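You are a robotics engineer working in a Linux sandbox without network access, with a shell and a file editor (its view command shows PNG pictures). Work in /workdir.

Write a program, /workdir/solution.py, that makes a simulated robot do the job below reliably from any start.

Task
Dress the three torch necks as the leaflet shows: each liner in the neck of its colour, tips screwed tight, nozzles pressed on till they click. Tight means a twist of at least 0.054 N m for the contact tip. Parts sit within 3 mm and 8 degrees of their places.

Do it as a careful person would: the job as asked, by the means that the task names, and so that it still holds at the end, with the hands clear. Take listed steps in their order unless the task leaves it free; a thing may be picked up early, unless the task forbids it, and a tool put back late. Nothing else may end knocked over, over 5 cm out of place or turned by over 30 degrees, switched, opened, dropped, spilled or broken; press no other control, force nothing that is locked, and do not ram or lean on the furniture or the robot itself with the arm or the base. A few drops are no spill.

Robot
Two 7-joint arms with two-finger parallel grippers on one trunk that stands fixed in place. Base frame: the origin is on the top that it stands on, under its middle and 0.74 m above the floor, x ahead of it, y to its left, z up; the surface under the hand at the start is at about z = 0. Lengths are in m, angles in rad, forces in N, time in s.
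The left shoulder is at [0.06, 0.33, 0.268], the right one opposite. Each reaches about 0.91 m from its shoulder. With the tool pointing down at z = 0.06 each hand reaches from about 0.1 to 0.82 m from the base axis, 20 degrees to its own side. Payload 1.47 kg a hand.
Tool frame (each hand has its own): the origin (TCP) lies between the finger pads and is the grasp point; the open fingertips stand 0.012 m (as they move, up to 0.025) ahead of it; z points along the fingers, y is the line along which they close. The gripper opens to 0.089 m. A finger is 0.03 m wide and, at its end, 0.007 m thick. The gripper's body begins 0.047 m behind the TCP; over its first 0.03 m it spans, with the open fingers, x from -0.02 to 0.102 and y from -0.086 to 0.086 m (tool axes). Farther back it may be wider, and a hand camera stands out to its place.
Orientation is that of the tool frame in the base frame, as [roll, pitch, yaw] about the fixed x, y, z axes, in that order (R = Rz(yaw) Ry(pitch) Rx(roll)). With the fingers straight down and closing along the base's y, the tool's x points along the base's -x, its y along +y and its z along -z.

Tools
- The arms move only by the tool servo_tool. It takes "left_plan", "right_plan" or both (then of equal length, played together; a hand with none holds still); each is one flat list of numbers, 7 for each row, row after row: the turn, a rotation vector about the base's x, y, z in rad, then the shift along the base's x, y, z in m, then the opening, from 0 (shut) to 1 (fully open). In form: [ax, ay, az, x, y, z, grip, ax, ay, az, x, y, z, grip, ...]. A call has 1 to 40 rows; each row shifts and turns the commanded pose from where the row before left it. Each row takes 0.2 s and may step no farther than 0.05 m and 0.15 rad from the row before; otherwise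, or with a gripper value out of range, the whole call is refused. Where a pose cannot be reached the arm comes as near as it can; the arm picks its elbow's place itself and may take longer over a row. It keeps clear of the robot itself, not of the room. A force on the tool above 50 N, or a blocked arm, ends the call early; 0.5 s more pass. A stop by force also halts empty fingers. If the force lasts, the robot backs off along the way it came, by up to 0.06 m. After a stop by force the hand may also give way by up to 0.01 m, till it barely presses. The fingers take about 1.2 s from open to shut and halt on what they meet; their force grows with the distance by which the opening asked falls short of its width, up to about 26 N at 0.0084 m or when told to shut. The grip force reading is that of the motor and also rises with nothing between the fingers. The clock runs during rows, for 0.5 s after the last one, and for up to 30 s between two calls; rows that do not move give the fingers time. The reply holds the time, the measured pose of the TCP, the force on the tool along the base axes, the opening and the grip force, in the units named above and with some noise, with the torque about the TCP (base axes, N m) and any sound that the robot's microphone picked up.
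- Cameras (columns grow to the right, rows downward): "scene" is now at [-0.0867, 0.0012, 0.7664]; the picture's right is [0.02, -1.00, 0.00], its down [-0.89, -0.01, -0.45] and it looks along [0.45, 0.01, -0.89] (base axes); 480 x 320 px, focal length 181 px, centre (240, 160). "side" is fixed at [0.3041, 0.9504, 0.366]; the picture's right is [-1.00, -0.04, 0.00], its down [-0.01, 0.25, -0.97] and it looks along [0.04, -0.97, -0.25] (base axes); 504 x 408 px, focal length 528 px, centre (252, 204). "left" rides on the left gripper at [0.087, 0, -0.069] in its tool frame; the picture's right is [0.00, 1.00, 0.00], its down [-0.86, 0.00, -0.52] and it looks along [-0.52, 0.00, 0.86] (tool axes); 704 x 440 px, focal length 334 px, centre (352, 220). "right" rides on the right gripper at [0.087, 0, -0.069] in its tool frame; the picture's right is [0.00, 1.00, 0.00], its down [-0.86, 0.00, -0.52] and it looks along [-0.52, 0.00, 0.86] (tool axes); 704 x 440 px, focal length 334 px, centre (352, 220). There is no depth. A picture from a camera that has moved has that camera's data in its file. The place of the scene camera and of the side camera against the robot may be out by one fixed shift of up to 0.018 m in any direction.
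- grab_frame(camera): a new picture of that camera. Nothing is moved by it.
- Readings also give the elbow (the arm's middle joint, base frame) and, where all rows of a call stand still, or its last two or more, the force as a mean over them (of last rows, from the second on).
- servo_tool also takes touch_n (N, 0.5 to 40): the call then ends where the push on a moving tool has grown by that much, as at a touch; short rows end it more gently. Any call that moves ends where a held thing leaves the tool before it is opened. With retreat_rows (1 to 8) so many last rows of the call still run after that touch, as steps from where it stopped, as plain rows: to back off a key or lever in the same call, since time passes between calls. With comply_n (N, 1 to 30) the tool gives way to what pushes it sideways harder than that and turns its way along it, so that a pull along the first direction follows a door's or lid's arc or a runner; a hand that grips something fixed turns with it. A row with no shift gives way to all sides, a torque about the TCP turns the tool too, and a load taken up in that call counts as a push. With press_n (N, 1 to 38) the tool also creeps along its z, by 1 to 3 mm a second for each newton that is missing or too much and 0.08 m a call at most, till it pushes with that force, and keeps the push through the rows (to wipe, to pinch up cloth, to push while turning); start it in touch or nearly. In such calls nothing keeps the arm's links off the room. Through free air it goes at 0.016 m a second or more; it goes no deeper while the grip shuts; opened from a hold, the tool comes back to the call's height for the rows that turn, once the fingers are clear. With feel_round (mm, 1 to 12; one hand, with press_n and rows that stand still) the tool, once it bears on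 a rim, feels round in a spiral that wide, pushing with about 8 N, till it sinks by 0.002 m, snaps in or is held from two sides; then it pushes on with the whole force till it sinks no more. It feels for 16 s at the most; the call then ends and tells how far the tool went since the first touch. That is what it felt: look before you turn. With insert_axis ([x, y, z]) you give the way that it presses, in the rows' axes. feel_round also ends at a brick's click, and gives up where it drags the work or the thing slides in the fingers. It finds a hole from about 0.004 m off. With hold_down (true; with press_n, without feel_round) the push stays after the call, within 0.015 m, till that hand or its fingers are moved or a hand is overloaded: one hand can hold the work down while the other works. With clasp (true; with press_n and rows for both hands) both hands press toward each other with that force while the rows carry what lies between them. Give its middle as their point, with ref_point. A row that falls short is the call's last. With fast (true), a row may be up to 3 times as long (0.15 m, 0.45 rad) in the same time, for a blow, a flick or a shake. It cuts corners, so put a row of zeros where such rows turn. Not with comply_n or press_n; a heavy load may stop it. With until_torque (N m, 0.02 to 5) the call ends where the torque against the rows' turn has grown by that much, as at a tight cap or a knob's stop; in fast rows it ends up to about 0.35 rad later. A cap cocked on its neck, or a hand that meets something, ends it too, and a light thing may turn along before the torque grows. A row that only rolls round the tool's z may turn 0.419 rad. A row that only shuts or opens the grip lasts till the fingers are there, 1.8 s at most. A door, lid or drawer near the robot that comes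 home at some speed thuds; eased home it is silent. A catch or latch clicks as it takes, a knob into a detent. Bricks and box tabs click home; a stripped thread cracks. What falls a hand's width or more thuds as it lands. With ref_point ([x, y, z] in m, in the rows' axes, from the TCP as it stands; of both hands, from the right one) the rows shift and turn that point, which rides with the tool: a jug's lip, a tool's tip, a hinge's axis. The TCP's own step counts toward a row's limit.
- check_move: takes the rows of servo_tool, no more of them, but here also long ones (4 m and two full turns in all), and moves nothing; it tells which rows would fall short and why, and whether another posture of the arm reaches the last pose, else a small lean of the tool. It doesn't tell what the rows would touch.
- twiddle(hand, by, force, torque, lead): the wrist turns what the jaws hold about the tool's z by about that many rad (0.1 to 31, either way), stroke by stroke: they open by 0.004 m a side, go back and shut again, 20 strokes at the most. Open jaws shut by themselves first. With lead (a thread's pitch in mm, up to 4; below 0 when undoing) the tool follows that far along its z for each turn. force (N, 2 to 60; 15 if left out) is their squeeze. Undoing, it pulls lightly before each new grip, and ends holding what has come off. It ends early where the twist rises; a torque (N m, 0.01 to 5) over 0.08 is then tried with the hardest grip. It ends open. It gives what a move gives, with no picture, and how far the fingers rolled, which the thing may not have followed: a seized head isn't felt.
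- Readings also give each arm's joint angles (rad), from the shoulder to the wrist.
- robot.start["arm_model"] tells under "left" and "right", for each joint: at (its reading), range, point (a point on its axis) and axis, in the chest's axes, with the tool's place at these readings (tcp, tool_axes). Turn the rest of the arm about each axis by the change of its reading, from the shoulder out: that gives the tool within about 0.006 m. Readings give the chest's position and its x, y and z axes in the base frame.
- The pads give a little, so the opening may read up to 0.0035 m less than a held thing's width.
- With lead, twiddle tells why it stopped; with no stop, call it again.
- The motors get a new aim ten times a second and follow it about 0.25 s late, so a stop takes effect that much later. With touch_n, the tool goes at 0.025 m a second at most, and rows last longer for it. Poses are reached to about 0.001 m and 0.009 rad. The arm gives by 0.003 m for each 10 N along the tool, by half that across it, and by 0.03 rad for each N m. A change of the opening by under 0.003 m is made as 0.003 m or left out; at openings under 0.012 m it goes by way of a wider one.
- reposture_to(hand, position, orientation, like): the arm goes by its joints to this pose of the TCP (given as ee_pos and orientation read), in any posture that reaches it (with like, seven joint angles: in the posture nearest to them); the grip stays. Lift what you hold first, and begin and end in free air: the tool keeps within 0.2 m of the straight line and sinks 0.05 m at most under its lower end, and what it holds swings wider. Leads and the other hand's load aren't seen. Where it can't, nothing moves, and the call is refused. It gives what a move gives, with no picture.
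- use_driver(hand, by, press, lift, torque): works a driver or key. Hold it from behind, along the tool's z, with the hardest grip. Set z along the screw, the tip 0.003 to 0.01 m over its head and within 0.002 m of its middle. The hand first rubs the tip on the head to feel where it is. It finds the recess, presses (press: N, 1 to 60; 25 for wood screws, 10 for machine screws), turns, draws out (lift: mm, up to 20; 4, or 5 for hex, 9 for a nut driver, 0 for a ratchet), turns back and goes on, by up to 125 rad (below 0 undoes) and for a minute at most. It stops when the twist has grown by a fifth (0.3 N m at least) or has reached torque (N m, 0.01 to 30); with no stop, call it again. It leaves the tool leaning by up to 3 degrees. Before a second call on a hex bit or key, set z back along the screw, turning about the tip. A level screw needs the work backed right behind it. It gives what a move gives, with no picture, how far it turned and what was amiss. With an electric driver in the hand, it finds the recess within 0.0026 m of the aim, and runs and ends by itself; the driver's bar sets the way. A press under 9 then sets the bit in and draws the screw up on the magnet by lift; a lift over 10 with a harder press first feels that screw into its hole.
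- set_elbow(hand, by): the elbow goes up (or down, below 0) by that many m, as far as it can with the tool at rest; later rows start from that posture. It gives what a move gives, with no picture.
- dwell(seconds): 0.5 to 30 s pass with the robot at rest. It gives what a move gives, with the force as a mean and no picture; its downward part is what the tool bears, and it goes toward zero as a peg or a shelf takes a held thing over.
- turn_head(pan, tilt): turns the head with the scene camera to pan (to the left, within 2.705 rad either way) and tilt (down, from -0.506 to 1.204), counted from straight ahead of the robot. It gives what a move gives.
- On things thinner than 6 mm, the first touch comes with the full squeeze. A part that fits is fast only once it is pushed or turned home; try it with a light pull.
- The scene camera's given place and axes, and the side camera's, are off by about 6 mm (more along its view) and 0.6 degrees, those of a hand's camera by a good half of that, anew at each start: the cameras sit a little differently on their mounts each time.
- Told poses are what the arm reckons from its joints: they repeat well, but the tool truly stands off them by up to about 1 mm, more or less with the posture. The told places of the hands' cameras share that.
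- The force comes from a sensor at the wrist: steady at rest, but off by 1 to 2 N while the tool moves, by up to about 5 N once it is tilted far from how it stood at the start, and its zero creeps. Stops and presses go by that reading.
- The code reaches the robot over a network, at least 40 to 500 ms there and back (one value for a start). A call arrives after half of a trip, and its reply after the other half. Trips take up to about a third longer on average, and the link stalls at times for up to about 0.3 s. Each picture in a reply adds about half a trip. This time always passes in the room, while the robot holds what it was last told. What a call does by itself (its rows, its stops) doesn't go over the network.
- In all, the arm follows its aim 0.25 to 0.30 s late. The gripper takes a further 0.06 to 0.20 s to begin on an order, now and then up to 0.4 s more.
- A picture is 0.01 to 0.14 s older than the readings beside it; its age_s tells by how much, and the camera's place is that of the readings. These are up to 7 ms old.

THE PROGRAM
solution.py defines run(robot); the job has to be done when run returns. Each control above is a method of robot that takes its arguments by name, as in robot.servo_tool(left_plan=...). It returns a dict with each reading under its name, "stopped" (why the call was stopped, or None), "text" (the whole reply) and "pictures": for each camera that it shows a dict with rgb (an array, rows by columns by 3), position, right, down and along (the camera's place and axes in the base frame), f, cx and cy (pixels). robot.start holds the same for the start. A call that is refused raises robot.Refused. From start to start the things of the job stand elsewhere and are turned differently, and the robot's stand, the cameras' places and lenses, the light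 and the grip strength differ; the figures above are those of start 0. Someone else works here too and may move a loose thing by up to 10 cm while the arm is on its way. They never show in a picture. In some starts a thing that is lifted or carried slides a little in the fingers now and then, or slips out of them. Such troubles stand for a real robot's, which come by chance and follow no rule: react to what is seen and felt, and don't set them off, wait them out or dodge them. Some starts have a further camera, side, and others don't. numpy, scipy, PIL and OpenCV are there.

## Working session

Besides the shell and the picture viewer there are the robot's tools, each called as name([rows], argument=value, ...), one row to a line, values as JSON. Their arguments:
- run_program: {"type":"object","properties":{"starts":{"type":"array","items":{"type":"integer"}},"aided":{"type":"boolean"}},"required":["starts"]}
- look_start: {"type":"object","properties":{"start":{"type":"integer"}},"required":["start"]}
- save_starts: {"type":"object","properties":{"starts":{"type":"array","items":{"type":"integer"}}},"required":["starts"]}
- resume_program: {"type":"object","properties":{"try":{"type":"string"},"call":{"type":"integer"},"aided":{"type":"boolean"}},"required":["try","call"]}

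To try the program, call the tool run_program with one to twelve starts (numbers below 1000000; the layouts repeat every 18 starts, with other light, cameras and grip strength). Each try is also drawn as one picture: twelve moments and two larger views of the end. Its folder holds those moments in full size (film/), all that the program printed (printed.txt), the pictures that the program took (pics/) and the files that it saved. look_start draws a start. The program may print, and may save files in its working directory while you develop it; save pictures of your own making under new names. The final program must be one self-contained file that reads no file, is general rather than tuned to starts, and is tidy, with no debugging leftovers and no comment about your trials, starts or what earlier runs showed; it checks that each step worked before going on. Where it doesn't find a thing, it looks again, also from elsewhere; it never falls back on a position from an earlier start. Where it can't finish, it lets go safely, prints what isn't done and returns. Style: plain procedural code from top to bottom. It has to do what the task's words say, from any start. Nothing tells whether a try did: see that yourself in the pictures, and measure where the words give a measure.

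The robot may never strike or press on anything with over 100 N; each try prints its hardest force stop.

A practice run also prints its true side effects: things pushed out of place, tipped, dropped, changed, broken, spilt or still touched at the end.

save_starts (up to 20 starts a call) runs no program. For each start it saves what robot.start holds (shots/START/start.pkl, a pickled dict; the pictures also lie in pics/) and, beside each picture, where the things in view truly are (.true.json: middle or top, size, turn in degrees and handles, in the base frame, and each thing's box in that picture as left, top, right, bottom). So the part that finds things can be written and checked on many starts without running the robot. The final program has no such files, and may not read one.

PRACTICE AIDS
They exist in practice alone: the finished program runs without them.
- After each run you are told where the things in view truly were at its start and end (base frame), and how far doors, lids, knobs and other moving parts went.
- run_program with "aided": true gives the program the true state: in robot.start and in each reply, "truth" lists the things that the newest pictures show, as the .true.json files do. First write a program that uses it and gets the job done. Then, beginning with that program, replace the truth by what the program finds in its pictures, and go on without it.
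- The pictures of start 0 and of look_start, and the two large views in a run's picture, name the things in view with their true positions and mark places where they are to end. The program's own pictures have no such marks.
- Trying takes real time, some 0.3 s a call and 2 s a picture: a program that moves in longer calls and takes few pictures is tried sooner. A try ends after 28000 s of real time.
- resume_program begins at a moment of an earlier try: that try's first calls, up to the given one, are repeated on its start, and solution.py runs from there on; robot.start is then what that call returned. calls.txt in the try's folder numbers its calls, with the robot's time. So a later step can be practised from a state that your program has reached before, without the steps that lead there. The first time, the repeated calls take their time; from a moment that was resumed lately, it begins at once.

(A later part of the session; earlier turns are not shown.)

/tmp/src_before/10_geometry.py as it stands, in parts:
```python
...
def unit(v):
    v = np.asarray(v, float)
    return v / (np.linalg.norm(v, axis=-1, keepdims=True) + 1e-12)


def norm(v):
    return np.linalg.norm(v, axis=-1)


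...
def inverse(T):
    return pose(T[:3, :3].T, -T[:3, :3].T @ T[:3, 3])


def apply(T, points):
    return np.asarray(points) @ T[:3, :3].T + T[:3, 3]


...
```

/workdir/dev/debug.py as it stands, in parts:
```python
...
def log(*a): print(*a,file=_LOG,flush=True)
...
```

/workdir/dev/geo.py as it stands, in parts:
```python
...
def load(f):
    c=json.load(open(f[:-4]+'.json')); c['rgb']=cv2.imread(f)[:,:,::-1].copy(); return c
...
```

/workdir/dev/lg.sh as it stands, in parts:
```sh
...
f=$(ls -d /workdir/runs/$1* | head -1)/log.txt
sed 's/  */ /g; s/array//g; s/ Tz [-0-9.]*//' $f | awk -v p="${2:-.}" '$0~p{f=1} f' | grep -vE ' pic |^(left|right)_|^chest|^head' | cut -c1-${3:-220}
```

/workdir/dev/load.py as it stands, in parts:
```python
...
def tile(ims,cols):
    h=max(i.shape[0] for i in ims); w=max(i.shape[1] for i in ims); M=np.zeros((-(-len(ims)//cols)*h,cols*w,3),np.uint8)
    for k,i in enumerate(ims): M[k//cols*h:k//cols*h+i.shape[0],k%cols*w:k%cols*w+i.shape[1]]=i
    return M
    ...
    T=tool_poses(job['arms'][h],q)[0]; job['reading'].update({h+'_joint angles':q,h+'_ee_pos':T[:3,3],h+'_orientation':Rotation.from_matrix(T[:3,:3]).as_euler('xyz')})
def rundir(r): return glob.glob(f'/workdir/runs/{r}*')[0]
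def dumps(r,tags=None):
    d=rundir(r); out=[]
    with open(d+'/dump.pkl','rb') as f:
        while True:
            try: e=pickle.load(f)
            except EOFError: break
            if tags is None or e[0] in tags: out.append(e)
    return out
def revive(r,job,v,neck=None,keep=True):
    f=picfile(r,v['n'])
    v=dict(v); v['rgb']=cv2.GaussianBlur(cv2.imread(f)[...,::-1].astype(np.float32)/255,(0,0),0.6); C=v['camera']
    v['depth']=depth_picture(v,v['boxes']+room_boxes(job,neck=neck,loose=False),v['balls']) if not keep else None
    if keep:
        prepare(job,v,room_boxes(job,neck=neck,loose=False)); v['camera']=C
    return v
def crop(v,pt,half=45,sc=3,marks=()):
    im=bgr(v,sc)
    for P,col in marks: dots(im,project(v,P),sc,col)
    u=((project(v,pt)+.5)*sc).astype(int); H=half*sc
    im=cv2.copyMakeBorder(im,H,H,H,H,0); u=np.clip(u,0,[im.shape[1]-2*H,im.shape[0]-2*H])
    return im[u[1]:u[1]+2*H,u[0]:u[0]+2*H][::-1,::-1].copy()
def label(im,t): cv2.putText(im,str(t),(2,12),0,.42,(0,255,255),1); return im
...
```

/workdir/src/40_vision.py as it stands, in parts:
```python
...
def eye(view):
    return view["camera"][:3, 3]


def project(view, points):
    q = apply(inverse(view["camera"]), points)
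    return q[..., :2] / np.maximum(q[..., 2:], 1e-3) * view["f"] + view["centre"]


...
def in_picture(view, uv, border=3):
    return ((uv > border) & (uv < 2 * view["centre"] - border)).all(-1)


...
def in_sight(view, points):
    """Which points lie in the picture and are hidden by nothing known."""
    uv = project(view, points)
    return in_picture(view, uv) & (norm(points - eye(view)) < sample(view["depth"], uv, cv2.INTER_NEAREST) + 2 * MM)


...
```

```bash
cd /workdir && cat src/50_room.py src/55_parts.py
```

```text
# ---------------------------------------------------------------- the fixture, the block and the leaflet

NECK_COLOURS = ("blue", "red", "yellow")
COLLAR_TOP, STUD_TOP, NECK_PITCH, BLOCK_TOP, BLOCK_FLOOR = 0.092, 0.127, 0.085, 0.022, 0.004
LEAFLET_HALF, LEAFLET_SLANT, LEAFLET_LEAN = 0.21, 0.306, 0.524
PLAN_STEP = 0.003


def table_plan(height):
    return grid(np.arange(-0.05, 0.75, PLAN_STEP), np.arange(-0.6, 0.6, PLAN_STEP), [height])[:, :, 0]


def solid_edges(kind, others=(), above=-np.inf):
    """The edge function of a round solid from some height up, for fit_edges; others, as (kind, pose), may hide it."""
    def edges(view, T):
        points, tangents, seen, _ = contour(kind, apply(inverse(T), eye(view))[None], 1.5 * MM)
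        keep = seen[0] & (points[0, :, 2] > above) & in_sight(view, apply(T, points[0]))
        for name, U in [(kind, T), *others]:
            keep &= ~inside_solid(name, apply(inverse(U) @ T, points), apply(inverse(U), eye(view))[None])[0]
        return points[0, keep], tangents[0, keep]
    return edges


def collar_spots(views, colour):
    """The places where a collar of this colour may stand, each with its likelihood."""
    plan = table_plan(COLLAR_TOP - 0.007)
    top, low = (colour_at(views, colour, plan + k * Z) for k in (0.003, -0.003))
    fit = cv2.blur(top * low, (7, 7))
    fit -= cv2.blur(fit, (21, 21))
    peak = (fit == cv2.dilate(fit, np.ones((15, 15)))) & (fit > 0.05)
    return list(zip(plan[peak] * [1, 1, 0], fit[peak]))


def fit_row(views, spots):
    """The feet of the row of necks whose edges best match the pictures, sought from several places near the spots."""
    axis = np.linalg.svd(spots - spots.mean(0))[2][0]
    arms = np.outer(np.round((spots - spots.mean(0)) @ axis / NECK_PITCH), axis * NECK_PITCH)
    fits = []
    for centre in spots.mean(0) + np.vstack([np.zeros(3), 3 * MM * heading(np.arange(6) * np.pi / 3)]):
        items = [(view, solid_edges(kind), lambda x, arm=arm: pose(p=centre + x[:3] + turn(x[3] * Z) @ arm))
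                 for view, kind, arm in product(views, ("collar", "stem"), arms)]
        x, found = fit_edges(items, [4 * MM, 4 * MM, 1 * MM, 0.04], (4, 3, 2, 1.5))
        fits.append((sum(found), centre + x[:3] * [1, 1, 0] + arms @ turn(x[3] * Z).T))
    return max(fits, key=lambda fit: fit[0])[1]


def find_necks(views):
    """The foot of each neck's axis on the table, by the colour of its collar; None unless they make a row."""
    rows = []
    for (a, fit_a), (b, fit_b), (c, fit_c) in product(*(collar_spots(views, colour) for colour in NECK_COLOURS)):
        gaps = np.sort(norm(np.array([a - b, b - c, c - a])))
        if np.abs(gaps - np.array([1, 1, 2]) * NECK_PITCH).max() < 9 * MM:
            rows.append((fit_a + fit_b + fit_c, np.array([a, b, c])))
    return dict(zip(NECK_COLOURS, fit_row(views, max(rows, key=lambda row: row[0])[1]))) if rows else None


def fixture_boxes(views, necks):
    """The plate, the bar and the three pipes, on that side of the row of necks where the bar is seen."""
    feet = np.array(list(necks.values()))
    row = np.linalg.svd(feet - feet.mean(0))[2][0]
    top = grid([0.036, 0.041], np.linspace(-0.11, 0.11, 12), [0.032]).reshape(-1, 3)
    T = max((pose(frame(Z, side * np.cross(row, Z)), feet.mean(0)) for side in (1, -1)),
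            key=lambda T: colour_at(views, "paper", apply(T, top)).mean())
    bolts = [box(T @ pose(p=[x, y, 0]), [-0.007, -0.007, 0], [0.007, 0.007, 0.011])
             for x, y in product((-0.014, 0.05), (-0.126, 0.126))]
    pipes = [box(pose(T[:3, :3], foot), [-0.009, -0.013, 0], [0.038, 0.013, 0.07]) for foot in feet]
    plate, bar = box(T, [-0.025, -0.137, 0], [0.061, 0.137, 0.006]), box(T, [-0.007, -0.12, 0], [0.046, 0.12, 0.032])
    return [plate, bar] + bolts + pipes


def bound_boxes(centre):
    """Around the table that has this centre: the wall behind it, the room at its sides, and its edges."""
    corners = [([0.375, -1.4, 0], [1, 1.4, 1.5]), ([-2, -1.4, -0.01], [-0.4, 1.4, 0])]
    corners += [([-1, side * y, -0.01], [1, side * 1.4, z]) for side in (1, -1) for y, z in ((0.635, 0), (0.7, 0.2))]
    return [box(pose(p=centre), low, high) for low, high in corners]


def find_rectangle(views, colour, face, half, margin, starts):
    """Where a flat face of one colour stands: the pose of its foot on the table, or None.

    `face` is the pose of its middle over that foot; the search begins at the rows of x, y and heading in `starts`.
    """
    steps = np.linspace(-0.94, 0.94, 12)
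    rim = np.vstack([grid(steps, [-1, 1], [0]).reshape(-1, 3), grid([-1, 1], steps, [0]).reshape(-1, 3)])
    outward = np.trunc(rim)
    rim = rim * [*half, 0]
    outlines = [apply(face, points) for points in (0.6 * rim, rim - margin * outward, rim + margin * outward)]

    def score(rows):
        along = heading(rows[:, 2])[:, None]
        feet, across = rows[:, None] * [1, 1, 0], np.cross(Z, along)
        core, inner, outer = (feet + p[:, :1] * along + p[:, 1:2] * across + p[:, 2:] * Z for p in outlines)
        return (0.5 * colour_at(views, colour, core)
                + colour_at(views, colour, inner) - colour_at(views, "table", inner)
                - colour_at(views, colour, outer) + 0.5 * colour_at(views, "table", outer)).mean(1)

    def edges(view, T):
        seen = in_sight(view, apply(T, rim))
        return rim[seen], np.cross(Z, outward)[seen]

    def foot(row):
        return pose(turn(row[2] * Z), row * [1, 1, 0])

    row, fit = climb(score, starts, [3 * margin, 3 * margin, 0.15], 7, 200)
    items = [(view, edges, lambda x: foot(row + x) @ face) for view in views]
    return foot(row + fit_edges(items, [margin, margin, 0.03], (8, 5, 3, 2))[0]) if fit > 0.5 else None


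def find_block(views):
    """The wooden block that holds the liners, as a box."""
    plan = table_plan(BLOCK_TOP)[::4, ::4]
    spots = np.vstack([plan[colour_at(views, "wood", plan) > 0.55], np.zeros(3)])
    starts = [(x, y, bearing) for x, y, _ in spots for bearing in np.arange(0, np.pi, 0.26)]
    T = find_rectangle(views, "wood", pose(p=BLOCK_TOP * Z), (0.075, 0.016), 0.004, starts)
    return None if T is None else box(T, [-0.076, -0.017, 0], [0.076, 0.017, BLOCK_TOP])


def find_leaflet(views):
    """The standing leaflet, as a slab behind its face."""
    lean = pose(turn((LEAFLET_LEAN - np.pi / 2) * Y))
    starts = grid(np.arange(0.2, 0.75, 0.03), np.arange(-0.45, 0.5, 0.06), np.linspace(-0.8, 0.8, 7)).reshape(-1, 3)
    face = lean @ pose(p=LEAFLET_SLANT / 2 * X)
    T = find_rectangle(views, "paper", face, (LEAFLET_SLANT / 2, LEAFLET_HALF), 0.008, starts)
    side = LEAFLET_HALF + 0.006
    return None if T is None else box(T @ lean, [-0.004, -side, -0.17], [LEAFLET_SLANT + 0.008, side, 0.004])


# ---------------------------------------------------------------- finding the loose parts

SURE = 0.45


def as_row(kind, T):
    """A pose as the row that the searches work on: the part's middle, then its axis."""
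    return np.concatenate([middle(kind, T), T[:3, 2]])


def as_pose(kind, row):
    return pose(frame(row[3:]), row[:3] - unit(row[3:]) * length(kind) / 2)


def mirror_fit(view, feet, axes):
    """How well the view shows the room's light on plated nozzles where they mirror upward, and the table elsewhere."""
    heights = np.linspace(0.03, 0.97, 12) * length("nozzle")
    radii = np.interp(heights, *profile("nozzle").T)
    sight = unit(eye(view) - feet - axes * length("nozzle") / 2)
    aside = unit(np.cross(axes, sight))
    sines = np.linspace(-0.93, 0.93, 12)[:, None]
    normals = sines * aside[:, None] + np.sqrt(1 - sines ** 2) * np.cross(aside, axes)[:, None]
    upward = 2 * (normals * sight[:, None]).sum(-1) * normals[..., 2] - sight[:, 2:]
    points = (feet[:, None] + heights[:, None] * axes[:, None])[:, :, None] + radii[:, None, None] * normals[:, None]
    weights = np.clip(5 * upward, -1, 1)[:, None] * in_sight(view, points)
    plain = sample(likeness(view, "plain"), project(view, points))
    return (weights * plain).mean((1, 2)) / 0.6 - (np.maximum(weights, 0) * (1 - plain)).mean((1, 2))


def mouth_fit(view, feet, axes):
    """How well the view shows the dark mouth of standing nozzles, which mirror the table everywhere else."""
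    tops, around = (feet + length("nozzle") * axes)[:, None], heading(np.arange(8) * np.pi / 4)
    within, beyond = (sample(likeness(view, "dark"), project(view, tops + size * around)).mean(1)
                      for size in (4 * MM, 10 * MM))
    centre = sample(likeness(view, "dark"), project(view, tops[:, 0]))
    return 0.8 * (within * centre - beyond) * ramp(axes[:, 2], 0.9, 1)


def outline_fit(view, kind, rows, on_table=True, covers=()):
    """How well the part's edges, its colour and the table around it fit the view, for each row; 1 at best.

    `covers` are solids, as (kind, pose), that may hide some of it.
    """
    axes = frame(rows[:, 3:])
    feet = rows[:, :3] - axes[..., 2] * length(kind) / 2
    spacing = np.clip(4 * norm(rows[0, :3] - eye(view)) / view["f"], 2 * MM, 3.5 * MM)
    points, tangents, seen, bounding = contour(kind, np.einsum("ni,nij->nj", eye(view) - feet, axes), spacing)
    points, tangents = feet[:, None] + points @ axes.transpose(0, 2, 1), tangents @ axes.transpose(0, 2, 1)
    uv, normals = image_edges(view, points, tangents)
    for name, T in covers:
        seen = seen & ~inside_solid(name, apply(inverse(T), points), apply(inverse(T), eye(view))[None])
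    shown = seen & in_sight(view, points)

    def mean(values, weights):
        least = (0.25 if not on_table else 0.6 if "liner" in kind else 0.85) * (weights * seen).sum(1)
        return (values * weights * shown).sum(1) / np.maximum((weights * shown).sum(1), least + 1e-6)

    doubled = np.stack([normals[..., 0] ** 2 - normals[..., 1] ** 2, 2 * normals[..., 0] * normals[..., 1]], -1)
    edges = mean((sample(grain(view), uv) * doubled).sum(-1), np.where(bounding, 1, 0.5))
    if not on_table and kind in ("ring", "diffuser", "nozzle"):
        return edges
    inward = project(view, rows[:, :3])[:, None] - uv
    normals *= np.sign((normals * inward).sum(-1, keepdims=True))
    own, beyond = likeness(view, "warm" if kind == "tip" and not on_table else PAINT[kind]), uv - 2.5 * normals
    outer = sample(own, beyond)
    if on_table:
        bare = sample(view["depth"], beyond, cv2.INTER_NEAREST) > 8
        outer = np.where(bare, 1 - sample(likeness(view, "table"), beyond), outer)
    if kind == "nozzle":
        sheen = mirror_fit(view, feet, axes[..., 2]) + mouth_fit(view, feet, axes[..., 2])
        return (edges + sheen - mean(outer, bounding)) / 1.7
    inner = (sample(own, uv + 1.5 * normals) + sample(own, uv + 0.4 * inward)) / 2
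    return (edges + mean(inner - outer, bounding)) / 2


def rests(kind):
    """The ways a part usually comes to rest: the height of its middle, and its axis' rise."""
    standing = (length(kind) / 2 + BLOCK_FLOOR * ("liner" in kind), 1)
    return [standing] * (kind != "nozzle") + [(radius(kind), 0)]


def best_rest(view, kind, uv):
    """The resting pose near this pixel that fits the view best, as a row, and its fit."""
    def score(rows):
        return outline_fit(view, kind, rows)

    found = []
    for height, rise in rests(kind):
        centre = on_level(view, uv, height)
        reach = 0.12 * length(kind) + 1.5 * MM
        axes = [rise * Z] if rise else heading(np.arange(0, 2 * np.pi, 0.2))
        spread = np.array([reach, reach, 0, 0, 0, 0] if rise else [reach, reach, 0, 0.15, 0.15, 0])
        starts = [np.concatenate([centre, axis]) for axis in axes]
        row, fit = climb(score, starts, spread, 4, 30 if rise else 48)
        if kind in ("tip", "nozzle") and not rise:
            row, fit = fittest(climb(score, [row * [1, 1, 1, k, k, k]], spread / 3, 3, 30) for k in (1, -1))
        found.append((row, fit))
    return fittest(found)


def blobs(view, kind, colour, covered):
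    """The middles of the patches of this colour and of the part's size that nothing known explains."""
    mask = (likeness(view, colour) > 0.5) & ~covered
    mask = cv2.morphologyEx(mask.astype(np.uint8), cv2.MORPH_CLOSE, np.ones((3, 3)))
    _, _, stats, centres = cv2.connectedComponentsWithStats(mask)
    for area, uv in zip(stats[1:, cv2.CC_STAT_AREA], centres[1:]):
        place = on_level(view, uv, radius(kind))
        away = norm(place - eye(view))
        size = area * (away / view["f"]) ** 2 / radius(kind) ** 2
        well_seen = away < 0.7 and eye(view)[2] > 0.4 * away and in_picture(view, uv, 12)
        if well_seen and 0.8 < size < 6 + 6 * length(kind) / radius(kind):
            yield uv


def sift(views, kind, ledges):
    """The resting pose on the tops of these boxes that fits all the views best: its fit and the pose."""
    def score(rows):
        return np.mean([outline_fit(view, kind, rows) for view in views], axis=0)

    rows = []
    for (T, half), (height, rise) in product(ledges, rests(kind)["liner" in kind:]):
        places = grid(*(np.arange(-size, size, 2.5 * MM if rise else 4 * MM) for size in half[:2]), [half[2] + height])
        axes = [Z] if rise else heading(np.arange(0, np.pi * (1 + (kind in ("tip", "nozzle"))), 0.2))
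        rows += [np.concatenate(pair) for pair in product(apply(T, places.reshape(-1, 3)), axes)]
    rows = np.array(rows)
    fits = np.concatenate([score(batch) for batch in np.array_split(rows, len(rows) // 2000 + 1)])
    shift, swivel = np.array([2 * MM, 2 * MM, 0, 0, 0, 0]), np.array([0, 0, 0, 0.1, 0.1, 0])
    leaders = rows[np.argsort(-fits)[:12]]
    row, fit = fittest(climb(score, [row], shift + swivel * (1 - row[5]), 4, 40) for row in leaders)
    return fit, as_pose(kind, row)


def follow(view, kind, T):
    """The part near where it was known to be, if need be end for end: its fit and its pose."""
    swivel = 0.05 * (abs(T[2, 2]) < 0.95)
    spread = np.array([2 * MM, 2 * MM, 0, swivel, swivel, 0])
    signs = (1, -1) if swivel and kind in ("tip", "nozzle") else (1,)
    starts = [as_row(kind, T) * [1, 1, 1, k, k, k] for k in signs]
    row, fit = fittest(climb(lambda rows: outline_fit(view, kind, rows), [start], spread, 5, 40) for start in starts)
    return fit, kind, as_pose(kind, row)


def detect_parts(view, block, plate, known):
    """The parts that one view shows, as (fit, kind, pose), the best first; `known` are those to be expected."""
    clutter = view["depth"] < 8
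    on_block = depth_picture(view, [block] if block else []) <= view["depth"]
    found = [follow(view, kind, T) for kind, T in known if in_picture(view, project(view, middle(kind, T)))]
    for kind in PAINT:
        for uv in blobs(view, kind, PAINT[kind], clutter & ~on_block if "liner" in kind else clutter):
            row, fit = best_rest(view, kind, uv)
            found.append((fit, kind, as_pose(kind, row)))
    kept = []
    for fit, kind, T in sorted(found, key=lambda entry: -entry[0]):
        taken = any(overlap(kind, T, name, U) or (kind == name and "liner" in kind) for _, name, U in kept)
        # The plate's bluish edge would pass for a liner.
        at_plate = T[2, 3] < 6 * MM and point_gaps(middle(kind, T) * [1, 1, 0], [plate])[0] < 4 * MM
        if fit > 0.2 and not taken and not (at_plate and kind == "blue liner"):
            kept.append((fit, kind, T))
    return kept


def standing_nozzles(view):
    """The dark spots that may be the mouths of standing nozzles, as (fit, kind, pose)."""
    feet = [on_level(view, uv, length("nozzle")) * [1, 1, 0]
            for uv in blobs(view, "diffuser", "dark", view["depth"] < 8)]
    return [follow(view, "nozzle", pose(p=foot)) for foot in feet if mouth_fit(view, foot[None], Z[None])[0] > 0.5]


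def free_fit(views, kind, T):
    """The pose near this one, leaning any way, that fits the views best, and its fit."""
    def score(rows):
        rise = np.abs(unit(rows[:, 3:])[:, 2])
        lowest = rows[:, 2] - rise * length(kind) / 2 - np.sqrt(1 - rise ** 2) * radius(kind)
        return np.mean([outline_fit(view, kind, rows) for view in views], axis=0) - ramp(lowest, -1 * MM, -8 * MM)

    sight = unit(eye(views[0]) - middle(kind, T))
    axes = [np.cos(rise) * heading(angle) + np.sin(rise) * Z
            for rise in (-0.4, 0, 0.4, 0.8, 1.3) for angle in np.arange(0, 6.2, 0.35)]
    starts = [np.concatenate([middle(kind, T) + k * sight, axis])
              for k in np.arange(-0.024, 0.04, 0.004) for axis in axes]
    row, fit = climb(score, starts + [as_row(kind, T)], np.array([3 * MM] * 3 + [0.15] * 3), 7, 200)
    return as_pose(kind, row * ([1, 1, 1] + [-1 if row[5] < 0 and kind not in ("tip", "nozzle") else 1] * 3)), fit


def overlap(kind, T, other_kind, U):
    """Whether two parts in these poses would take up the same room."""
    return min(point_gaps(middle(kind, T), [part_box(other_kind, U)])[0],
               point_gaps(middle(other_kind, U), [part_box(kind, T)])[0]) < 1 * MM
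```

```bash
cd /workdir && sed -n 835,900p runs/036_start3/log.txt | sed 's/  */ /g; s/array//g; s/ Tz [-0-9.]*//' | cut -c1-240; grep necks runs/036_start3/log.txt
```

```text
 558 servo l 1123.5 [ 171.1 -262. 68. ] F [0.3, -0.6, 0.4] w 0.0268 e [-0.1 0.2 0.1] [ 2. -1. -0.] 
 560 servo l 1126.8 [ 146.7 -272.9 31.9] F [0.7, -1.1, 0.2] w 0.0268 {'touch_n': 5} e [-0.5 0.4 0.4] [ 2. -1. -0.] 
 561 servo l 1128.4 [ 147.8 -273. 32.3] F [0.7, -0.9, 2.3] w 0.0 e [0.6 0.3 0.8] [ 0. -1. 1.] ['stopped in row 1 (left hand): the held thing left the tool; the commanded pose is now the measured one']
 562 servo l 1130.2 [ 147.8 -272.8 32.3] F [0.3, -0.6, 0.6] w 0.0268 e [0.6 0.5 0.8] [ 2. -1. 2.] 
!!! the fingers missed the tip; trying again
make_safe
 563 servo l 1131.5 [ 147.9 -272.9 36.5] F [0.3, -0.8, 0.1] w 0.0268 {'touch_n': 15} e [ 0.1 -0.1 -35.8] [-2. -1. -1.] (([1.22, 0.71, 0.04, 1.68, 0.83, 0.87, 1.09]), np.int64(0)) ["left hand out of reach, approached as far as the arm can: r
 564 repos l 1134.6 [ 484.6 -133.5 432.9] F [0.2, -0.6, 0.2] w 0.0268 e [-0.7 -0. -0.1] [ 2. 1. -4.] 
 565 repos l 1136.8 [469.1 120.2 703.4] F [0.2, -0.5, 0.2] w 0.0268 e [-0. 0.4 -0. ] [-1. -1. -1.] 
 566 repos l 1138.9 [418. 117.5 698.8] F [0.0, -0.7, -0.1] w 0.0268 e [ 0.1 0.1 -0.2] [-0. -1. -4.] 
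 567 repos l 1141.1 [559.5 215.6 465.8] F [0.4, -1.2, -0.4] w 0.0268 e [ 0.5 -0.1 -0. ] [ 1. -1. 1.] 
 568 repos l 1143.8 [303.4 531.1 638.9] F [0.2, -0.8, -0.5] w 0.0268 e [ 1.2 -1.6 0.3] [-2. -1. -1.] 
 569 repos l 1146.5 [ 49.2 710.2 340.7] F [0.8, -0.5, -0.2] w 0.0268 e [0.5 0.1 0.7] [ 2. -2. 1.] 
pick tip
examine
 570 repos r 1150.8 [ 256.8 -568.1 319. ] F [0.4, 0.4, -0.4] w 0.0883 e [-0.5 -0.4 -0. ] [ 2. -2. -3.] 
 571 repos r 1152.7 [ 301.9 -368.5 283.3] F [0.5, 0.7, -0.4] w 0.0883 e [-0.9 -0.4 0.1] [-2. -3. -1.] 
 572 repos r 1154.7 [ 222.4 -227.4 234.2] F [0.4, 0.7, -0.3] w 0.0883 e [-0.4 0. 0.4] [ 2. -1. 0.] 
 573 pic right
 574 repos r 1158.5 [ 108.5 -179.6 154.3] F [0.4, 0.7, -0.6] w 0.0883 e [-0.7 -0.8 0.1] [-4. -7. 5.] 
 575 pic right
 free fit 0.65 [ 126.6 -280.8 6.2] [0.96 0.27 0.03] 
 plan tip [ 126. -280.] ('shift', 'left', 16.1, 'tilt 57')
 576 repos r 1165.1 [ 237.6 -213.4 207.4] F [0.3, 0.7, -0.5] w 0.0883 e [ 0.3 -0.3 0.4] [ 1. -2. 2.] 
 577 repos r 1167.1 [ 325.3 -364.9 255.9] F [0.4, 0.5, -0.5] w 0.0883 e [-0.1 -0.3 0.4] [ 3. -2. -2.] 
 578 repos r 1169.8 [ 271.7 -575.1 300. ] F [0.3, 0.7, -0.2] w 0.0883 e [ 0.4 0.3 -0. ] [ 4. 1. -2.] 
 579 repos r 1172.5 [ 50. -709.9 340.1] F [0.2, 0.5, -0.4] w 0.0883 e [ 1.1 -0.3 0.1] [ 3. -4. 1.] 
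 580 repos l 1176.3 [409.8 361. 292.9] F [0.4, -0.9, -0.2] w 0.0268 e [0.6 1.4 0.6] [ 3. -0. -0.] 
 581 repos l 1179.2 [120.2 24. 339.5] F [0.9, -0.9, -0.2] w 0.0268 e [ 0.8 0.4 -0.5] [ 0. -1. -1.] 
 582 repos l 1181.7 [301.1 -25.5 279.4] F [0.3, -0.9, 0.0] w 0.0268 e [-0.4 -0.1 0.7] [-1. -0. -1.] 
 583 repos l 1183.5 [538.2 73.4 211. ] F [0.4, -0.2, 0.0] w 0.0268 e [ 0.1 0.2 -0.1] [-1. 4. -2.] 
 584 repos l 1186.3 [ 238. -295.6 169.2] F [0.5, -0.6, -0.2] w 0.0268 e [ 0.3 0.4 -0.1] [-1. 1. -2.] 
 585 repos l 1188.4 [ 200.8 -264.9 58.8] F [0.5, -0.6, 0.2] w 0.0268 e [0.4 0.1 0.6] [-1. -0. -3.] 
 586 pic left
 part tip [ 124.7 -279.7 6.6] yaw 14 rise 0.00 seen 0.69 fit 0.95 
 plan tip [ 125. -280.] ('shift', 'left', 15.7, 'tilt 57')
 587 servo l 1193.9 [ 189.3 -262.8 52.4] F [0.4, -0.5, 0.1] w 0.0268 e [-0.5 0.2 -0.3] [ 1. 0. -3.] 
 589 servo l 1197.0 [ 158.9 -273.6 31.4] F [0.6, -1.0, -0.1] w 0.0268 {'touch_n': 5} e [ 5.6 -1.2 3.2] [-6. -8. 4.] ['the left forearm leant on something, up to 17 N']
 590 servo l 1198.3 [ 156.4 -273.9 31.3] F [0.5, -0.8, -0.2] w 0.0268 {'touch_n': 5} e [ 6.5 -2.3 5. ] [-10. -10. 5.] ['the left forearm leant on something, up to 22 N']
 591 servo l 1199.7 [ 155.7 -274.3 31.1] F [0.5, -0.7, -0.2] w 0.0268 {'touch_n': 5} e [ 7.7 -3.6 6.7] [-14. -15. 5.] ['the left forearm leant on something, up to 25 N']
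 592 servo l 1201.5 [ 154.4 -273. 30.8] F [7.8, -0.4, 6.2] w 0.0061 e [ 6.4 -2.3 6.4] [ -7. -11. 12.] ['the left forearm leant on something, up to 28 N']
 593 servo l 1202.9 [ 175.7 -262.5 43.5] F [0.2, -1.0, 0.2] w 0.0 e [-17. -3.3 -10.9] [ 1. -2. 4.] ['the left forearm leant on something, up to 15 N', 'stopped in row 3 (left hand): the held thing left the tool; the commanded pose is now th
!!! the tip left the fingers; trying again
make_safe
 594 servo l 1204.4 [ 176. -262.5 43.5] F [0.4, -0.7, 0.3] w 0.012 e [0.3 0. 0. ] [1. 0. 0.] 
 595 servo l 1206.9 [ 175.7 -262.5 82.9] F [0.6, -0.7, -0.1] w 0.012 {'touch_n': 15} e [-0.3 0. -0.6] [0. 0. 0.] 
pick tip
scan [ 146. -270. 0.] 3 0
 596 repos l 1211.3 [168.5 3.7 134.7] F [1.0, -1.0, 0.1] w 0.012 e [ 0. 0.2 -0.5] [-6. -1. 5.] 
 597 repos l 1213.0 [179.4 248.2 273. ] F [0.8, -1.0, -0.3] w 0.012 e [ 0. 0.3 -0.5] [-5. -2. 4.] 
 598 repos l 1215.1 [263.1 347.7 242.6] F [0.4, -1.2, 0.3] w 0.012 e [ 0.1 0.3 -0.3] [-1. -0. 3.] (([-0.04, -0.02, 0.1 , 2.19, -0.12, 2. , -1.74]), ([-0.29, -0.03, 0.35, 2.19, -0.12, 2. , -1.75])) 
 599 repos l 1217.2 [258.6 544.6 260.2] F [0.3, -0.7, -0.3] w 0.012 e [ 0. 0. -0.5] [0. 0. 2.] 
 600 repos l 1219.5 [ 48.3 710.2 339.9] F [0.5, -0.5, -0.3] w 0.012 e [-0.4 0.1 -0.1] [-0. 0. 1.] 
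 601 repos r 1222.3 [ 263.9 -574.2 317.3] F [0.1, 0.6, -0.3] w 0.0883 e [-0.2 -0.8 0.1] [ 0. -3. 1.] 
 602 repos r 1224.2 [ 317.1 -368.8 282.4] F [0.4, 0.6, -0.6] w 0.0883 e [-0.5 0.1 0.5] [-2. 2. -2.] 
 603 repos r 1226.9 [ 237.6 -216.6 235.4] F [0.1, 0.4, -0.2] w 0.0883 e [ 0.4 0.1 -0.3] [ 3. -5. 0.] 
 604 pic right
 part tip [ 125.5 -279. 6.6] yaw 20 rise 0.00 seen 0.67 fit 0.43 
 605 repos r 1231.3 [ 115. -156.8 161.2] F [0.3, 0.4, -0.5] w 0.0883 e [-0.2 -0.2 -0. ] [-5. -3. 3.] 
 606 pic right
 plan tip [ 125. -279.] ('shift', 'left', 14.6, 'tilt 57')
 607 repos r 1237.8 [ 255.1 -203.3 208.8] F [0.4, 0.6, -0.3] w 0.0883 e [0.3 0.1 0.3] [ 2. -1. 2.] 
 608 repos r 1240.5 [ 340.5 -368.7 254.7] F [0.3, 0.8, -0.4] w 0.0883 e [0.5 0.1 0.3] [0. 2. 4.] 
 609 repos r 1242.5 [ 275.2 -582.5 297.9] F [0.1, 0.6, -0.2] w 0.0883 e [-0.2 0.2 -0.5] [ 3. 1. -3.] 
 610 repos r 1245.1 [ 49.6 -709.7 339.6] F [0.4, 0.6, -0.4] w 0.0883 e [ 0.7 -0.1 -0.4] [-4. 1. 5.] 
 611 servo l 1246.6 [ 48.4 710.1 339.8] F [0.1, -0.3, -0.1] w 0.0268 e [-0.3 0. -0.2] [-0. 0. 2.] 
necks {'blue': array([340.4,  35.6]), 'red': array([340.2, -49.4]), 'yellow': array([ 340.1, -134.4])}
```

```bash
cd /workdir && for r in 036_start6 036_start7; do echo == $r; grep -nE '@@|!!!' runs/$r/log.txt | grep -B12 'FAILED tip' | cut -c1-200; grep necks runs/$r/log.txt; done
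```

```text
== 036_start6
759:@@ recovered tip 25 calls 1 troubles
764:@@ drop tip lift [275.  98.  44.] rel [-14. 196.  44.] 
766:!!! the tip left the fingers; trying again
791:@@ recovered tip 23 calls 1 troubles
794:!!! the tip left the fingers; trying again
813:!!! the tip can't be got at; trying again
833:!!! the tip can't be got at; trying again
847:!!! the tip can't be got at; trying again
862:!!! the tip can't be got at; trying again
879:!!! the tip can't be got at; trying again
895:!!! the tip can't be got at; trying again
916:!!! the tip can't be got at; trying again
917:@@ FAILED tip chaos limit
necks {'blue': array([289.2, -13.6]), 'red': array([289.2, -98.6]), 'yellow': array([ 289.2, -183.6])}
== 036_start7
856:!!! the tip left the fingers; trying again
888:@@ recovered tip 28 calls 1 troubles
896:@@ drop tip route [ 376. -118.  107.] rel [  85. -117.  107.] | truth d=[-31.7 -41.1   6. ] tilt 91 yaw 25.0 z [0.0, 0.013]
898:!!! the tip left the fingers; trying again
915:!!! the tip can't be got at; trying again
945:!!! the fingers missed the tip; trying again
975:!!! the left arm didn't keep to its way; trying again
994:!!! the tip isn't as it was seen before; trying again
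1004:!!! the tip can't be got at; trying again
1028:!!! the tip can't be got at; trying again
1044:!!! the tip can't be got at; trying again
1058:!!! the tip can't be got at; trying again
1059:@@ FAILED tip chaos limit
necks {'blue': array([291.2,  84.5]), 'red': array([291.1,  -0.5]), 'yellow': array([290.9, -85.5])}
```

```bash
cd /workdir && show(){ awk -v a="$2" -v b="$3" '$0~a{f=1} f{print} f&&$0~b{exit}' runs/$1/log.txt | sed 's/  */ /g; s/array//g; s/ Tz [-0-9.]*//' | grep -vE ' pic | repos | servo ' | cut -c1-190 | head -${4:-40}; grep necks runs/$1/log.txt; }; show 036_start1 'drop nozzle route .363' FAILED 45; echo; show 036_start8 'drop blue liner route .410' FAILED 45; echo;  show 036_start9 'drop diffuser neck .335' FAILED 45
```

```text
@@ drop nozzle route [363. 131. 170.] rel [122. 230. 170.] | truth d=[ 0.4 -208. 27. ] tilt 0 yaw 120.0 z [0.0, 0.054]
!!! the nozzle left the fingers; trying again
make_safe
pick nozzle
examine
 part ring [59.5 98.6 11.5] yaw 3 rise 0.00 seen 0.27 fit 0.07 | truth d=[ -24.5 -204.6 -5.5] tilt 0 yaw 149.0 z [0.0, 0.012]
 free fit 0.14 [135.9 -58.5 48.4] [-0.24 -0.39 0.89] | truth d=[227.1 -18.5 -21.4] tilt 0 yaw 120.0 z [0.0, 0.054]
scan [363. 131. 0.] 3 0
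scan [371. 136. 10.] 1 0
scan [ 221. -174. 10.] 1 0
examine
 part diffuser [ 35.6 -104.4 7. ] yaw 0 rise 1.00 seen 0.46 fit 0.23 | truth d=[118.4 66.4 -0. ] tilt 180 yaw -2.0 z [0.0, 0.014]
 part nozzle [ 75.8 116.5 12.8] yaw 90 rise 0.00 seen 0.33 fit 0.12 | truth d=[ 287.2 -193.5 14.2] tilt 0 yaw 120.0 z [0.0, 0.054]
 free fit 0.02 [140.3 -31.7 34.4] [-0.34 0.52 0.79] | truth d=[222.7 -45.3 -7.4] tilt 0 yaw 120.0 z [0.0, 0.054]
scan [221. -19. 10.] 1 0
 part ring [52.5 72.1 11.5] yaw 11 rise 0.00 seen 0.38 fit 0.16 | truth d=[ -17.5 -178.1 -5.5] tilt 0 yaw 149.0 z [0.0, 0.012]
examine
 free fit 0.01 [ 89.4 119.1 39.5] [ 0.28 -0.29 0.92] | truth d=[ 273.6 -196.1 -12.5] tilt 0 yaw 120.0 z [0.0, 0.054]
scan [390. 150. 0.] 3 0
 part diffuser [366.5 -82. 10. ] yaw 164 rise 0.00 seen 0.54 fit 0.31 | truth d=[-45.5 -35. -3. ] tilt 0 yaw -143.0 z [0.0, 0.014]
 part nozzle [162.4 208.1 12.8] yaw 18 rise 0.00 seen 0.32 fit 0.11 | truth d=[ 200.6 -285.1 14.2] tilt 0 yaw 120.0 z [0.0, 0.054]
scan [241. -99. 0.] 3 0
 part ring [53.2 83.3 11.5] yaw 7 rise 0.00 seen 0.41 fit 0.19 | truth d=[ -18.2 -189.3 -5.5] tilt 0 yaw 149.0 z [0.0, 0.012]
 part diffuser [369.4 -42.4 7. ] yaw 0 rise 1.00 seen 0.35 fit 0.13 | truth d=[-48.4 -74.6 0. ] tilt 0 yaw -143.0 z [0.0, 0.014]
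 part diffuser [363.6 -97.3 7. ] yaw 0 rise 1.00 seen 0.38 fit 0.17 | truth d=[-42.6 -19.7 0. ] tilt 0 yaw -143.0 z [0.0, 0.014]
 part ring [ 148.7 -287.4 6. ] yaw 0 rise 1.00 seen 0.33 fit 0.12 | truth d=[-113.7 181.4 -0. ] tilt 0 yaw 149.0 z [0.0, 0.012]
 part diffuser [ 206.7 -316.4 10. ] yaw 177 rise 0.00 seen 0.26 fit 0.05 | truth d=[114.3 199.4 -3. ] tilt 0 yaw -143.0 z [0.0, 0.014]
 part red liner [378.9 -95.9 29. ] yaw 0 rise 1.00 seen 0.23 fit 0.03 | truth d=[-18.9 423.9 -27. ] tilt 90 yaw -1.0 z [-0.001, 0.006]
scan [260. -99. 16.] 3 2
 part diffuser [359.6 -95.2 7. ] yaw 0 rise 1.00 seen 0.41 fit 0.33 | truth d=[-38.6 -21.8 0. ] tilt 0 yaw -143.0 z [0.0, 0.014]
 part diffuser [364.7 -43.3 7. ] yaw 0 rise 1.00 seen 0.39 fit 0.28 | truth d=[-43.7 -73.7 0. ] tilt 0 yaw -143.0 z [0.0, 0.014]
 part nozzle [377.2 -69.6 12.8] yaw -99 rise -0.00 seen 0.31 fit 0.11 | truth d=[-14.2 -7.4 14.2] tilt 0 yaw 120.0 z [0.0, 0.054]
 part ring [54.5 73.7 11.5] yaw -171 rise 0.00 seen 0.36 fit 0.15 | truth d=[ -19.5 -179.7 -5.5] tilt 0 yaw 149.0 z [0.0, 0.012]
 sift 0.21 [ 283.9 -100.9 44.8] [ 0.08 -1. 0. ] | truth d=[ 79.1 23.9 -17.8] tilt 0 yaw 120.0 z [0.0, 0.054]
examine
 part nozzle [381.1 -72.5 12.8] yaw -89 rise 0.00 seen 0.27 fit 0.17 | truth d=[-18.1 -4.5 14.2] tilt 0 yaw 120.0 z [0.0, 0.054]
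 part nozzle [379.7 -72.9 12.8] yaw 90 rise -0.00 seen 0.40 fit 0.32 | truth d=[-16.7 -4.1 14.2] tilt 0 yaw 120.0 z [0.0, 0.054]
 part diffuser [ 372.9 -109.2 7. ] yaw 0 rise 1.00 seen 0.47 fit 0.25 | truth d=[-51.9 -7.8 -0. ] tilt 0 yaw -143.0 z [0.0, 0.014]
 free fit 0.31 [380.4 -72.8 12.9] [ 0.08 -1. 0. ] | truth d=[-17.4 -4.2 14.1] tilt 0 yaw 120.0 z [0.0, 0.054]
scan [521. 136. 10.] 1 0
 part blue liner [ 348.6 -122. 2.5] yaw -90 rise 0.00 seen 0.30 fit 0.09 | truth d=[-201.6 213. -0.5] tilt 90 yaw 177.0 z [-0.001, 0.006]
 part nozzle [368.8 -86.6 12.8] yaw -99 rise 0.00 seen 0.28 fit 0.08 | truth d=[-5.8 9.6 14.2] tilt 0 yaw 120.0 z [0.0, 0.054]
examine
 part diffuser [ 244.8 -308.4 10. ] yaw 3 rise 0.00 seen 0.36 fit 0.15 | truth d=[ 76.2 191.4 -3. ] tilt 0 yaw -143.0 z [0.0, 0.014]
 part nozzle [380.8 -85.2 12.8] yaw -75 rise -0.00 seen 0.42 fit 0.20 | truth d=[-17.8 8.2 14.2] tilt 0 yaw 120.0 z [0.0, 0.054]
necks {'blue': array([240.5, -13.9]), 'red': array([240.6, -98.9]), 'yellow': array([ 240.7, -183.9])}

@@ drop blue liner route [410. 35. 176.] rel [ 70. 85. 176.] | truth d=[ 9.1 -36.2 2. ] tilt 90 yaw 147.0 z [-0.001, 0.006]
!!! the blue liner left the fingers; trying again
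make_safe
!!! the blue liner isn't to be seen on the yellow neck
pick blue liner
scan [410. 34. 0.] 3 0
 plan blue liner [418. -2.] ('shift', 'left', 15.8, 'tilt 0')
 part ring [447.9 81.9 6. ] yaw 0 rise 1.00 seen 0.91 fit 1.00 | truth d=[ 1.1 0.1 -0. ] tilt 0 yaw 118.0 z [0.0, 0.012]
 part red liner [404. 149.5 29. ] yaw 0 rise 1.00 seen 0.42 fit 1.00 | truth d=[ 1. 0.5 -0. ] tilt 0 yaw -90.0 z [0.004, 0.054]
 part blue liner [418.4 -1.7 2.5] yaw 57 rise 0.00 seen 0.86 fit 0.80 | truth d=[ 0.6 0.7 -0.5] tilt 90 yaw 147.0 z [-0.001, 0.006]
 plan blue liner [418. -2.] ('shift', 'left', 15.9, 'tilt 0')
put_down left
 part tip [264.8 -22.8 6.6] yaw 178 rise 0.00 seen 0.64 fit 0.98 | truth d=[ 0.2 0.8 -0.6] tilt 91 yaw 178.0 z [0.0, 0.013]
 part blue liner [179.3 59.7 0. ] yaw -90 rise 0.00 seen 0.89 fit 0.71 | truth d=[ 0.7 -1.7 2. ] tilt 90 yaw -1.0 z [-0.001, 0.006]
pick blue liner
 plan blue liner [179. 60.] ('shift', 'left', 7.4, 'tilt 0')
 part tip [264.8 -22.8 6.6] yaw 178 rise 0.00 seen 0.42 fit 0.98 | truth d=[ 0.2 0.8 -0.6] tilt 91 yaw 178.0 z [0.0, 0.013]
 part blue liner [177.4 58.2 0. ] yaw -90 rise 0.00 seen 0.91 fit 0.87 | truth d=[ 2.6 -0.2 2. ] tilt 90 yaw -1.0 z [-0.001, 0.006]
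 plan blue liner [177. 58.] ('shift', 'left', 7.4, 'tilt 0')
put_down left
 part blue liner [239. 120.1 2. ] yaw -91 rise 0.00 seen 0.92 fit 0.71 | truth d=[ 1. -0.1 0. ] tilt 90 yaw -1.0 z [-0.001, 0.006]
pick blue liner
 plan blue liner [239. 120.] ('shift', 'left', 7.3, 'tilt 0')
 part blue liner [239.2 119.9 2. ] yaw -91 rise 0.00 seen 0.91 fit 0.87 | truth d=[0.8 0.1 0. ] tilt 90 yaw -1.0 z [-0.001, 0.006]
 plan blue liner [239. 120.] ('shift', 'left', 7.3, 'tilt 0')
put_down left
 part ring [222.1 -90.3 6. ] yaw 0 rise 1.00 seen 0.91 fit 1.00 | truth d=[ 0.9 0.3 -0. ] tilt 0 yaw 11.0 z [0.0, 0.012]
 part blue liner [149.6 -30.6 2. ] yaw -91 rise 0.00 seen 0.91 fit 0.71 | truth d=[1.4 0.6 0. ] tilt 90 yaw -1.0 z [-0.001, 0.006]
pick blue liner
 plan blue liner [150. -31.] ('shift', 'left', 7.2, 'tilt 0')
 part ring [222.2 -90.7 6. ] yaw 0 rise 1.00 seen 0.92 fit 1.00 | truth d=[ 0.8 0.7 -0. ] tilt 0 yaw 11.0 z [0.0, 0.012]
 part blue liner [149.7 -30.6 2. ] yaw -91 rise 0.00 seen 0.91 fit 0.87 | truth d=[1.3 0.6 0. ] tilt 90 yaw -1.0 z [-0.001, 0.006]
 plan blue liner [150. -31.] ('shift', 'left', 7.2, 'tilt 0')
put_down left
 part blue liner [299.7 150.2 2.1] yaw -92 rise -0.00 seen 0.90 fit 0.71 | truth d=[ 1.3 -0.2 -0.1] tilt 90 yaw -2.0 z [-0.001, 0.006]
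 part nozzle [278.4 269.1 12.8] yaw 134 rise 0.00 seen 0.32 fit 0.11 | truth d=[ 179.6 -358.1 0.2] tilt 90 yaw 84.0 z [0.0, 0.026]
 part ring [390.6 174.1 11.5] yaw 0 rise 0.00 seen 0.24 fit 0.04 | truth d=[-67.6 83.9 -5.5] tilt 0 yaw -80.0 z [0.0, 0.012]
pick blue liner
 plan blue liner [300. 150.] ('shift', 'left', 7.2, 'tilt 9')
 part ring [322. 257.9 6. ] yaw 0 rise 1.00 seen 0.90 fit 1.00 | truth d=[ 1. 0.1 -0. ] tilt 0 yaw -80.0 z [0.0, 0.012]
 part blue liner [299.9 150.1 2.1] yaw -92 rise -0.00 seen 0.92 fit 0.87 | truth d=[ 1.1 -0.1 -0.1] tilt 90 yaw -2.0 z [-0.001, 0.006]
 part nozzle [279.6 267.7 12.8] yaw 133 rise 0.00 seen 0.32 fit 0.21 | truth d=[ 178.4 -356.7 0.2] tilt 90 yaw 84.0 z [0.0, 0.026]
 plan blue liner [300. 150.] ('shift', 'left', 7.1, 'tilt 9')
put_down left
 part blue liner [180.4 59.8 2. ] yaw -91 rise 0.00 seen 0.92 fit 0.71 | truth d=[1.6 0.2 0. ] tilt 90 yaw -1.0 z [-0.001, 0.006]
necks {'blue': array([339.8,  34.9]), 'red': array([340. , -50.1]), 'yellow': array([ 340.2, -135.1])}

@@ drop diffuser neck [335. -68. 154.] rel [ -5. -19. 154.] | truth d=[98.2 74.3 7. ] tilt 0 yaw -79.0 z [0.0, 0.014]
!!! the diffuser left the fingers; trying again
make_safe
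!!! the diffuser isn't to be seen on the red neck
!!! the diffuser isn't to be seen on the red neck
pick diffuser
scan [340. -49. 0.] 3 0
 part tip [ 423.2 -231.9 18.6] yaw 0 rise 1.00 seen 0.24 fit 0.45 | truth d=[ 10.8 -8.1 -12.6] tilt 91 yaw -28.0 z [0.0, 0.013]
scan [ 320. -124. 10.] 1 0
 part tip [ 423.2 -231.9 18.6] yaw 0 rise 1.00 seen 0.22 fit 0.28 | truth d=[ 10.8 -8.1 -12.6] tilt 91 yaw -28.0 z [0.0, 0.013]
 part nozzle [412.7 -17.4 12.8] yaw -135 rise -0.00 seen 0.36 fit 0.15 | truth d=[-188.7 5.4 0.2] tilt 90 yaw 87.0 z [0.0, 0.026]
scan [320. 186. 10.] 1 0
 part ring [391.7 178.1 11.5] yaw -8 rise 0.00 seen 0.21 fit 0.08 | truth d=[ 67.3 -105.1 -5.5] tilt 0 yaw -50.0 z [0.0, 0.012]
scan [320. 31. 10.] 1 0
 part ring [389.1 168. 11.5] yaw -176 rise 0.00 seen 0.22 fit 0.02 | truth d=[ 69.9 -95. -5.5] tilt 0 yaw -50.0 z [0.0, 0.012]
scan [334. -68. 0.] 3 0
 part tip [ 423.7 -234.3 18.6] yaw 0 rise 1.00 seen 0.53 fit 0.42 | truth d=[ 10.3 -5.7 -12.6] tilt 91 yaw -28.0 z [0.0, 0.013]
 part ring [ 280.6 -298.2 11.5] yaw 20 rise 0.00 seen 0.27 fit 0.07 | truth d=[178.4 371.2 -5.5] tilt 0 yaw -50.0 z [0.0, 0.012]
 part tip [ 419.2 -236.3 18.6] yaw 0 rise 1.00 seen 0.21 fit 0.43 | truth d=[ 14.8 -3.7 -12.6] tilt 91 yaw -28.0 z [0.0, 0.013]
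 part nozzle [421. -22.8 12.8] yaw 66 rise 0.00 seen 0.32 fit 0.24 | truth d=[-197. 10.8 0.2] tilt 90 yaw 87.0 z [0.0, 0.026]
scan [370. 126. 0.] 3 0
 part ring [391.7 178.1 11.5] yaw -8 rise 0.00 seen 0.20 fit 0.08 | truth d=[ 67.3 -105.1 -5.5] tilt 0 yaw -50.0 z [0.0, 0.012]
 part ring [393.9 173. 11.5] yaw -1 rise 0.00 seen 0.22 fit 0.10 | truth d=[ 65.1 -100. -5.5] tilt 0 yaw -50.0 z [0.0, 0.012]
scan [470. 186. 10.] 1 0
scan [360. -49. 16.] 3 2
 part nozzle [427.6 58.4 12.8] yaw 22 rise 0.00 seen 0.29 fit 0.08 | truth d=[-203.6 -70.4 0.2] tilt 90 yaw 87.0 z [0.0, 0.026]
 part diffuser [ 284.5 -318. 7. ] yaw 0 rise 1.00 seen 0.40 fit 0.18 | truth d=[148.5 324. -0. ] tilt 0 yaw -79.0 z [0.0, 0.014]
 sift 0.22 [ 381.6 -145.7 42. ] [0.99 0.14 0. ] | truth d=[ 51.4 151.7 -35. ] tilt 0 yaw -79.0 z [0.0, 0.014]
examine
 free fit 0.41 [ 288.3 -307.6 16.7] [0.56 0.83 0.05] | truth d=[144.7 313.6 -9.7] tilt 0 yaw -79.0 z [0.0, 0.014]
scan [470. 31. 10.] 1 0
 part diffuser [390.3 188.7 10. ] yaw -172 rise 0.00 seen 0.25 fit 0.04 | truth d=[-51.3 -55.7 -3. ] tilt 0 yaw -133.0 z [0.0, 0.014]
examine
 part diffuser [393. 188.4 10. ] yaw -180 rise 0.00 seen 0.23 fit 0.07 | truth d=[-54. -55.4 -3. ] tilt 0 yaw -133.0 z [0.0, 0.014]
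 part diffuser [391.5 165.3 10. ] yaw 173 rise 0.00 seen 0.20 fit 0.00 | truth d=[-52.5 -32.3 -3. ] tilt 0 yaw -133.0 z [0.0, 0.014]
 part diffuser [392.2 186.3 10. ] yaw -174 rise 0.00 seen 0.23 fit 0.10 | truth d=[-53.2 -53.3 -3. ] tilt 0 yaw -133.0 z [0.0, 0.014]
 part diffuser [393.6 165.4 10. ] yaw 179 rise 0.00 seen 0.28 fit 0.08 | truth d=[-54.6 -32.4 -3. ] tilt 0 yaw -133.0 z [0.0, 0.014]
 free fit 0.31 [392.7 185.6 10.4] [0.99 0. 0.13] | truth d=[-53.7 -52.6 -3.4] tilt 0 yaw -133.0 z [0.0, 0.014]
scan [ 470. -124. 10.] 1 0
 part nozzle [236.6 -38.3 12.8] yaw -41 rise 0.00 seen 0.24 fit 0.03 | truth d=[-12.6 26.3 0.2] tilt 90 yaw 87.0 z [0.0, 0.026]
examine
 part ring [458.7 74. 6. ] yaw 0 rise 1.00 seen 0.87 fit 1.00 | truth d=[ 0.3 -1. -0. ] tilt 0 yaw -50.0 z [0.0, 0.012]
 part blue liner [405. 201.3 29. ] yaw 0 rise 1.00 seen 0.78 fit 1.00 | truth d=[ 0. -1.3 -0. ] tilt 0 yaw -90.0 z [0.004, 0.054]
 free fit 0.19 [400.7 148. 28.1] [ 0.36 -0.02 0.93] | truth d=[-61.7 -15. -21.1] tilt 0 yaw -133.0 z [0.0, 0.014]
scan [ 170. -124. 10.] 1 0
necks {'blue': array([340.3,  36.1]), 'red': array([340.1, -48.9]), 'yellow': array([ 339.8, -133.9])}
```

```bash
cd /workdir && cat > dev/t.py <<'E'
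exec(open('/workdir/dev/load.py').read())
ims=[]
for r,pat,pt in (('036_start9','drop diffuser neck [335',np.array([.433,.006,.007])),('036_start1','drop nozzle route [363',np.array([.363,-.077,.027]))):
    L=open(rundir(r)+'/log.txt').read().split('\n')
    i=[k for k,l in enumerate(L) if pat in l][0]; j=[k for k,l in enumerate(L) if 'FAILED' in l and k>i][0]
    ns=[int(l.split()[0]) for l in L[i:j] if l.split()[1:2]==['pic']]
    c=0
    for tag,n,(job,v),tr in dumps(r,['update']):
        if v['n'] in ns:
            v=revive(r,job,v)
            uv=project(v,pt)
            if in_picture(v,uv) and apply(inverse(v['camera']),pt)[2]>0 and c<12:
                c+=1; ims.append(label(crop(v,pt,40,3),f"{v['n']} {norm(eye(v)-pt):.2f} {in_sight(v,pt[None])[0]} {unit(eye(v)-pt)[2]:.2f}"))
    while len(ims)%6: ims.append(np.zeros_like(ims[0]))
cv2.imwrite('v/a.png',tile(ims,6))
E
sed -i "s|def rundir(r): return glob.glob(f'/workdir/runs/{r}\*')\[0\]|def rundir(r): return sorted(glob.glob(f'/workdir/runs/{r}*'),key=len)[0]|" dev/load.py; OMP_NUM_THREADS=1 python3 dev/t.py
```

```text
(no output)
```

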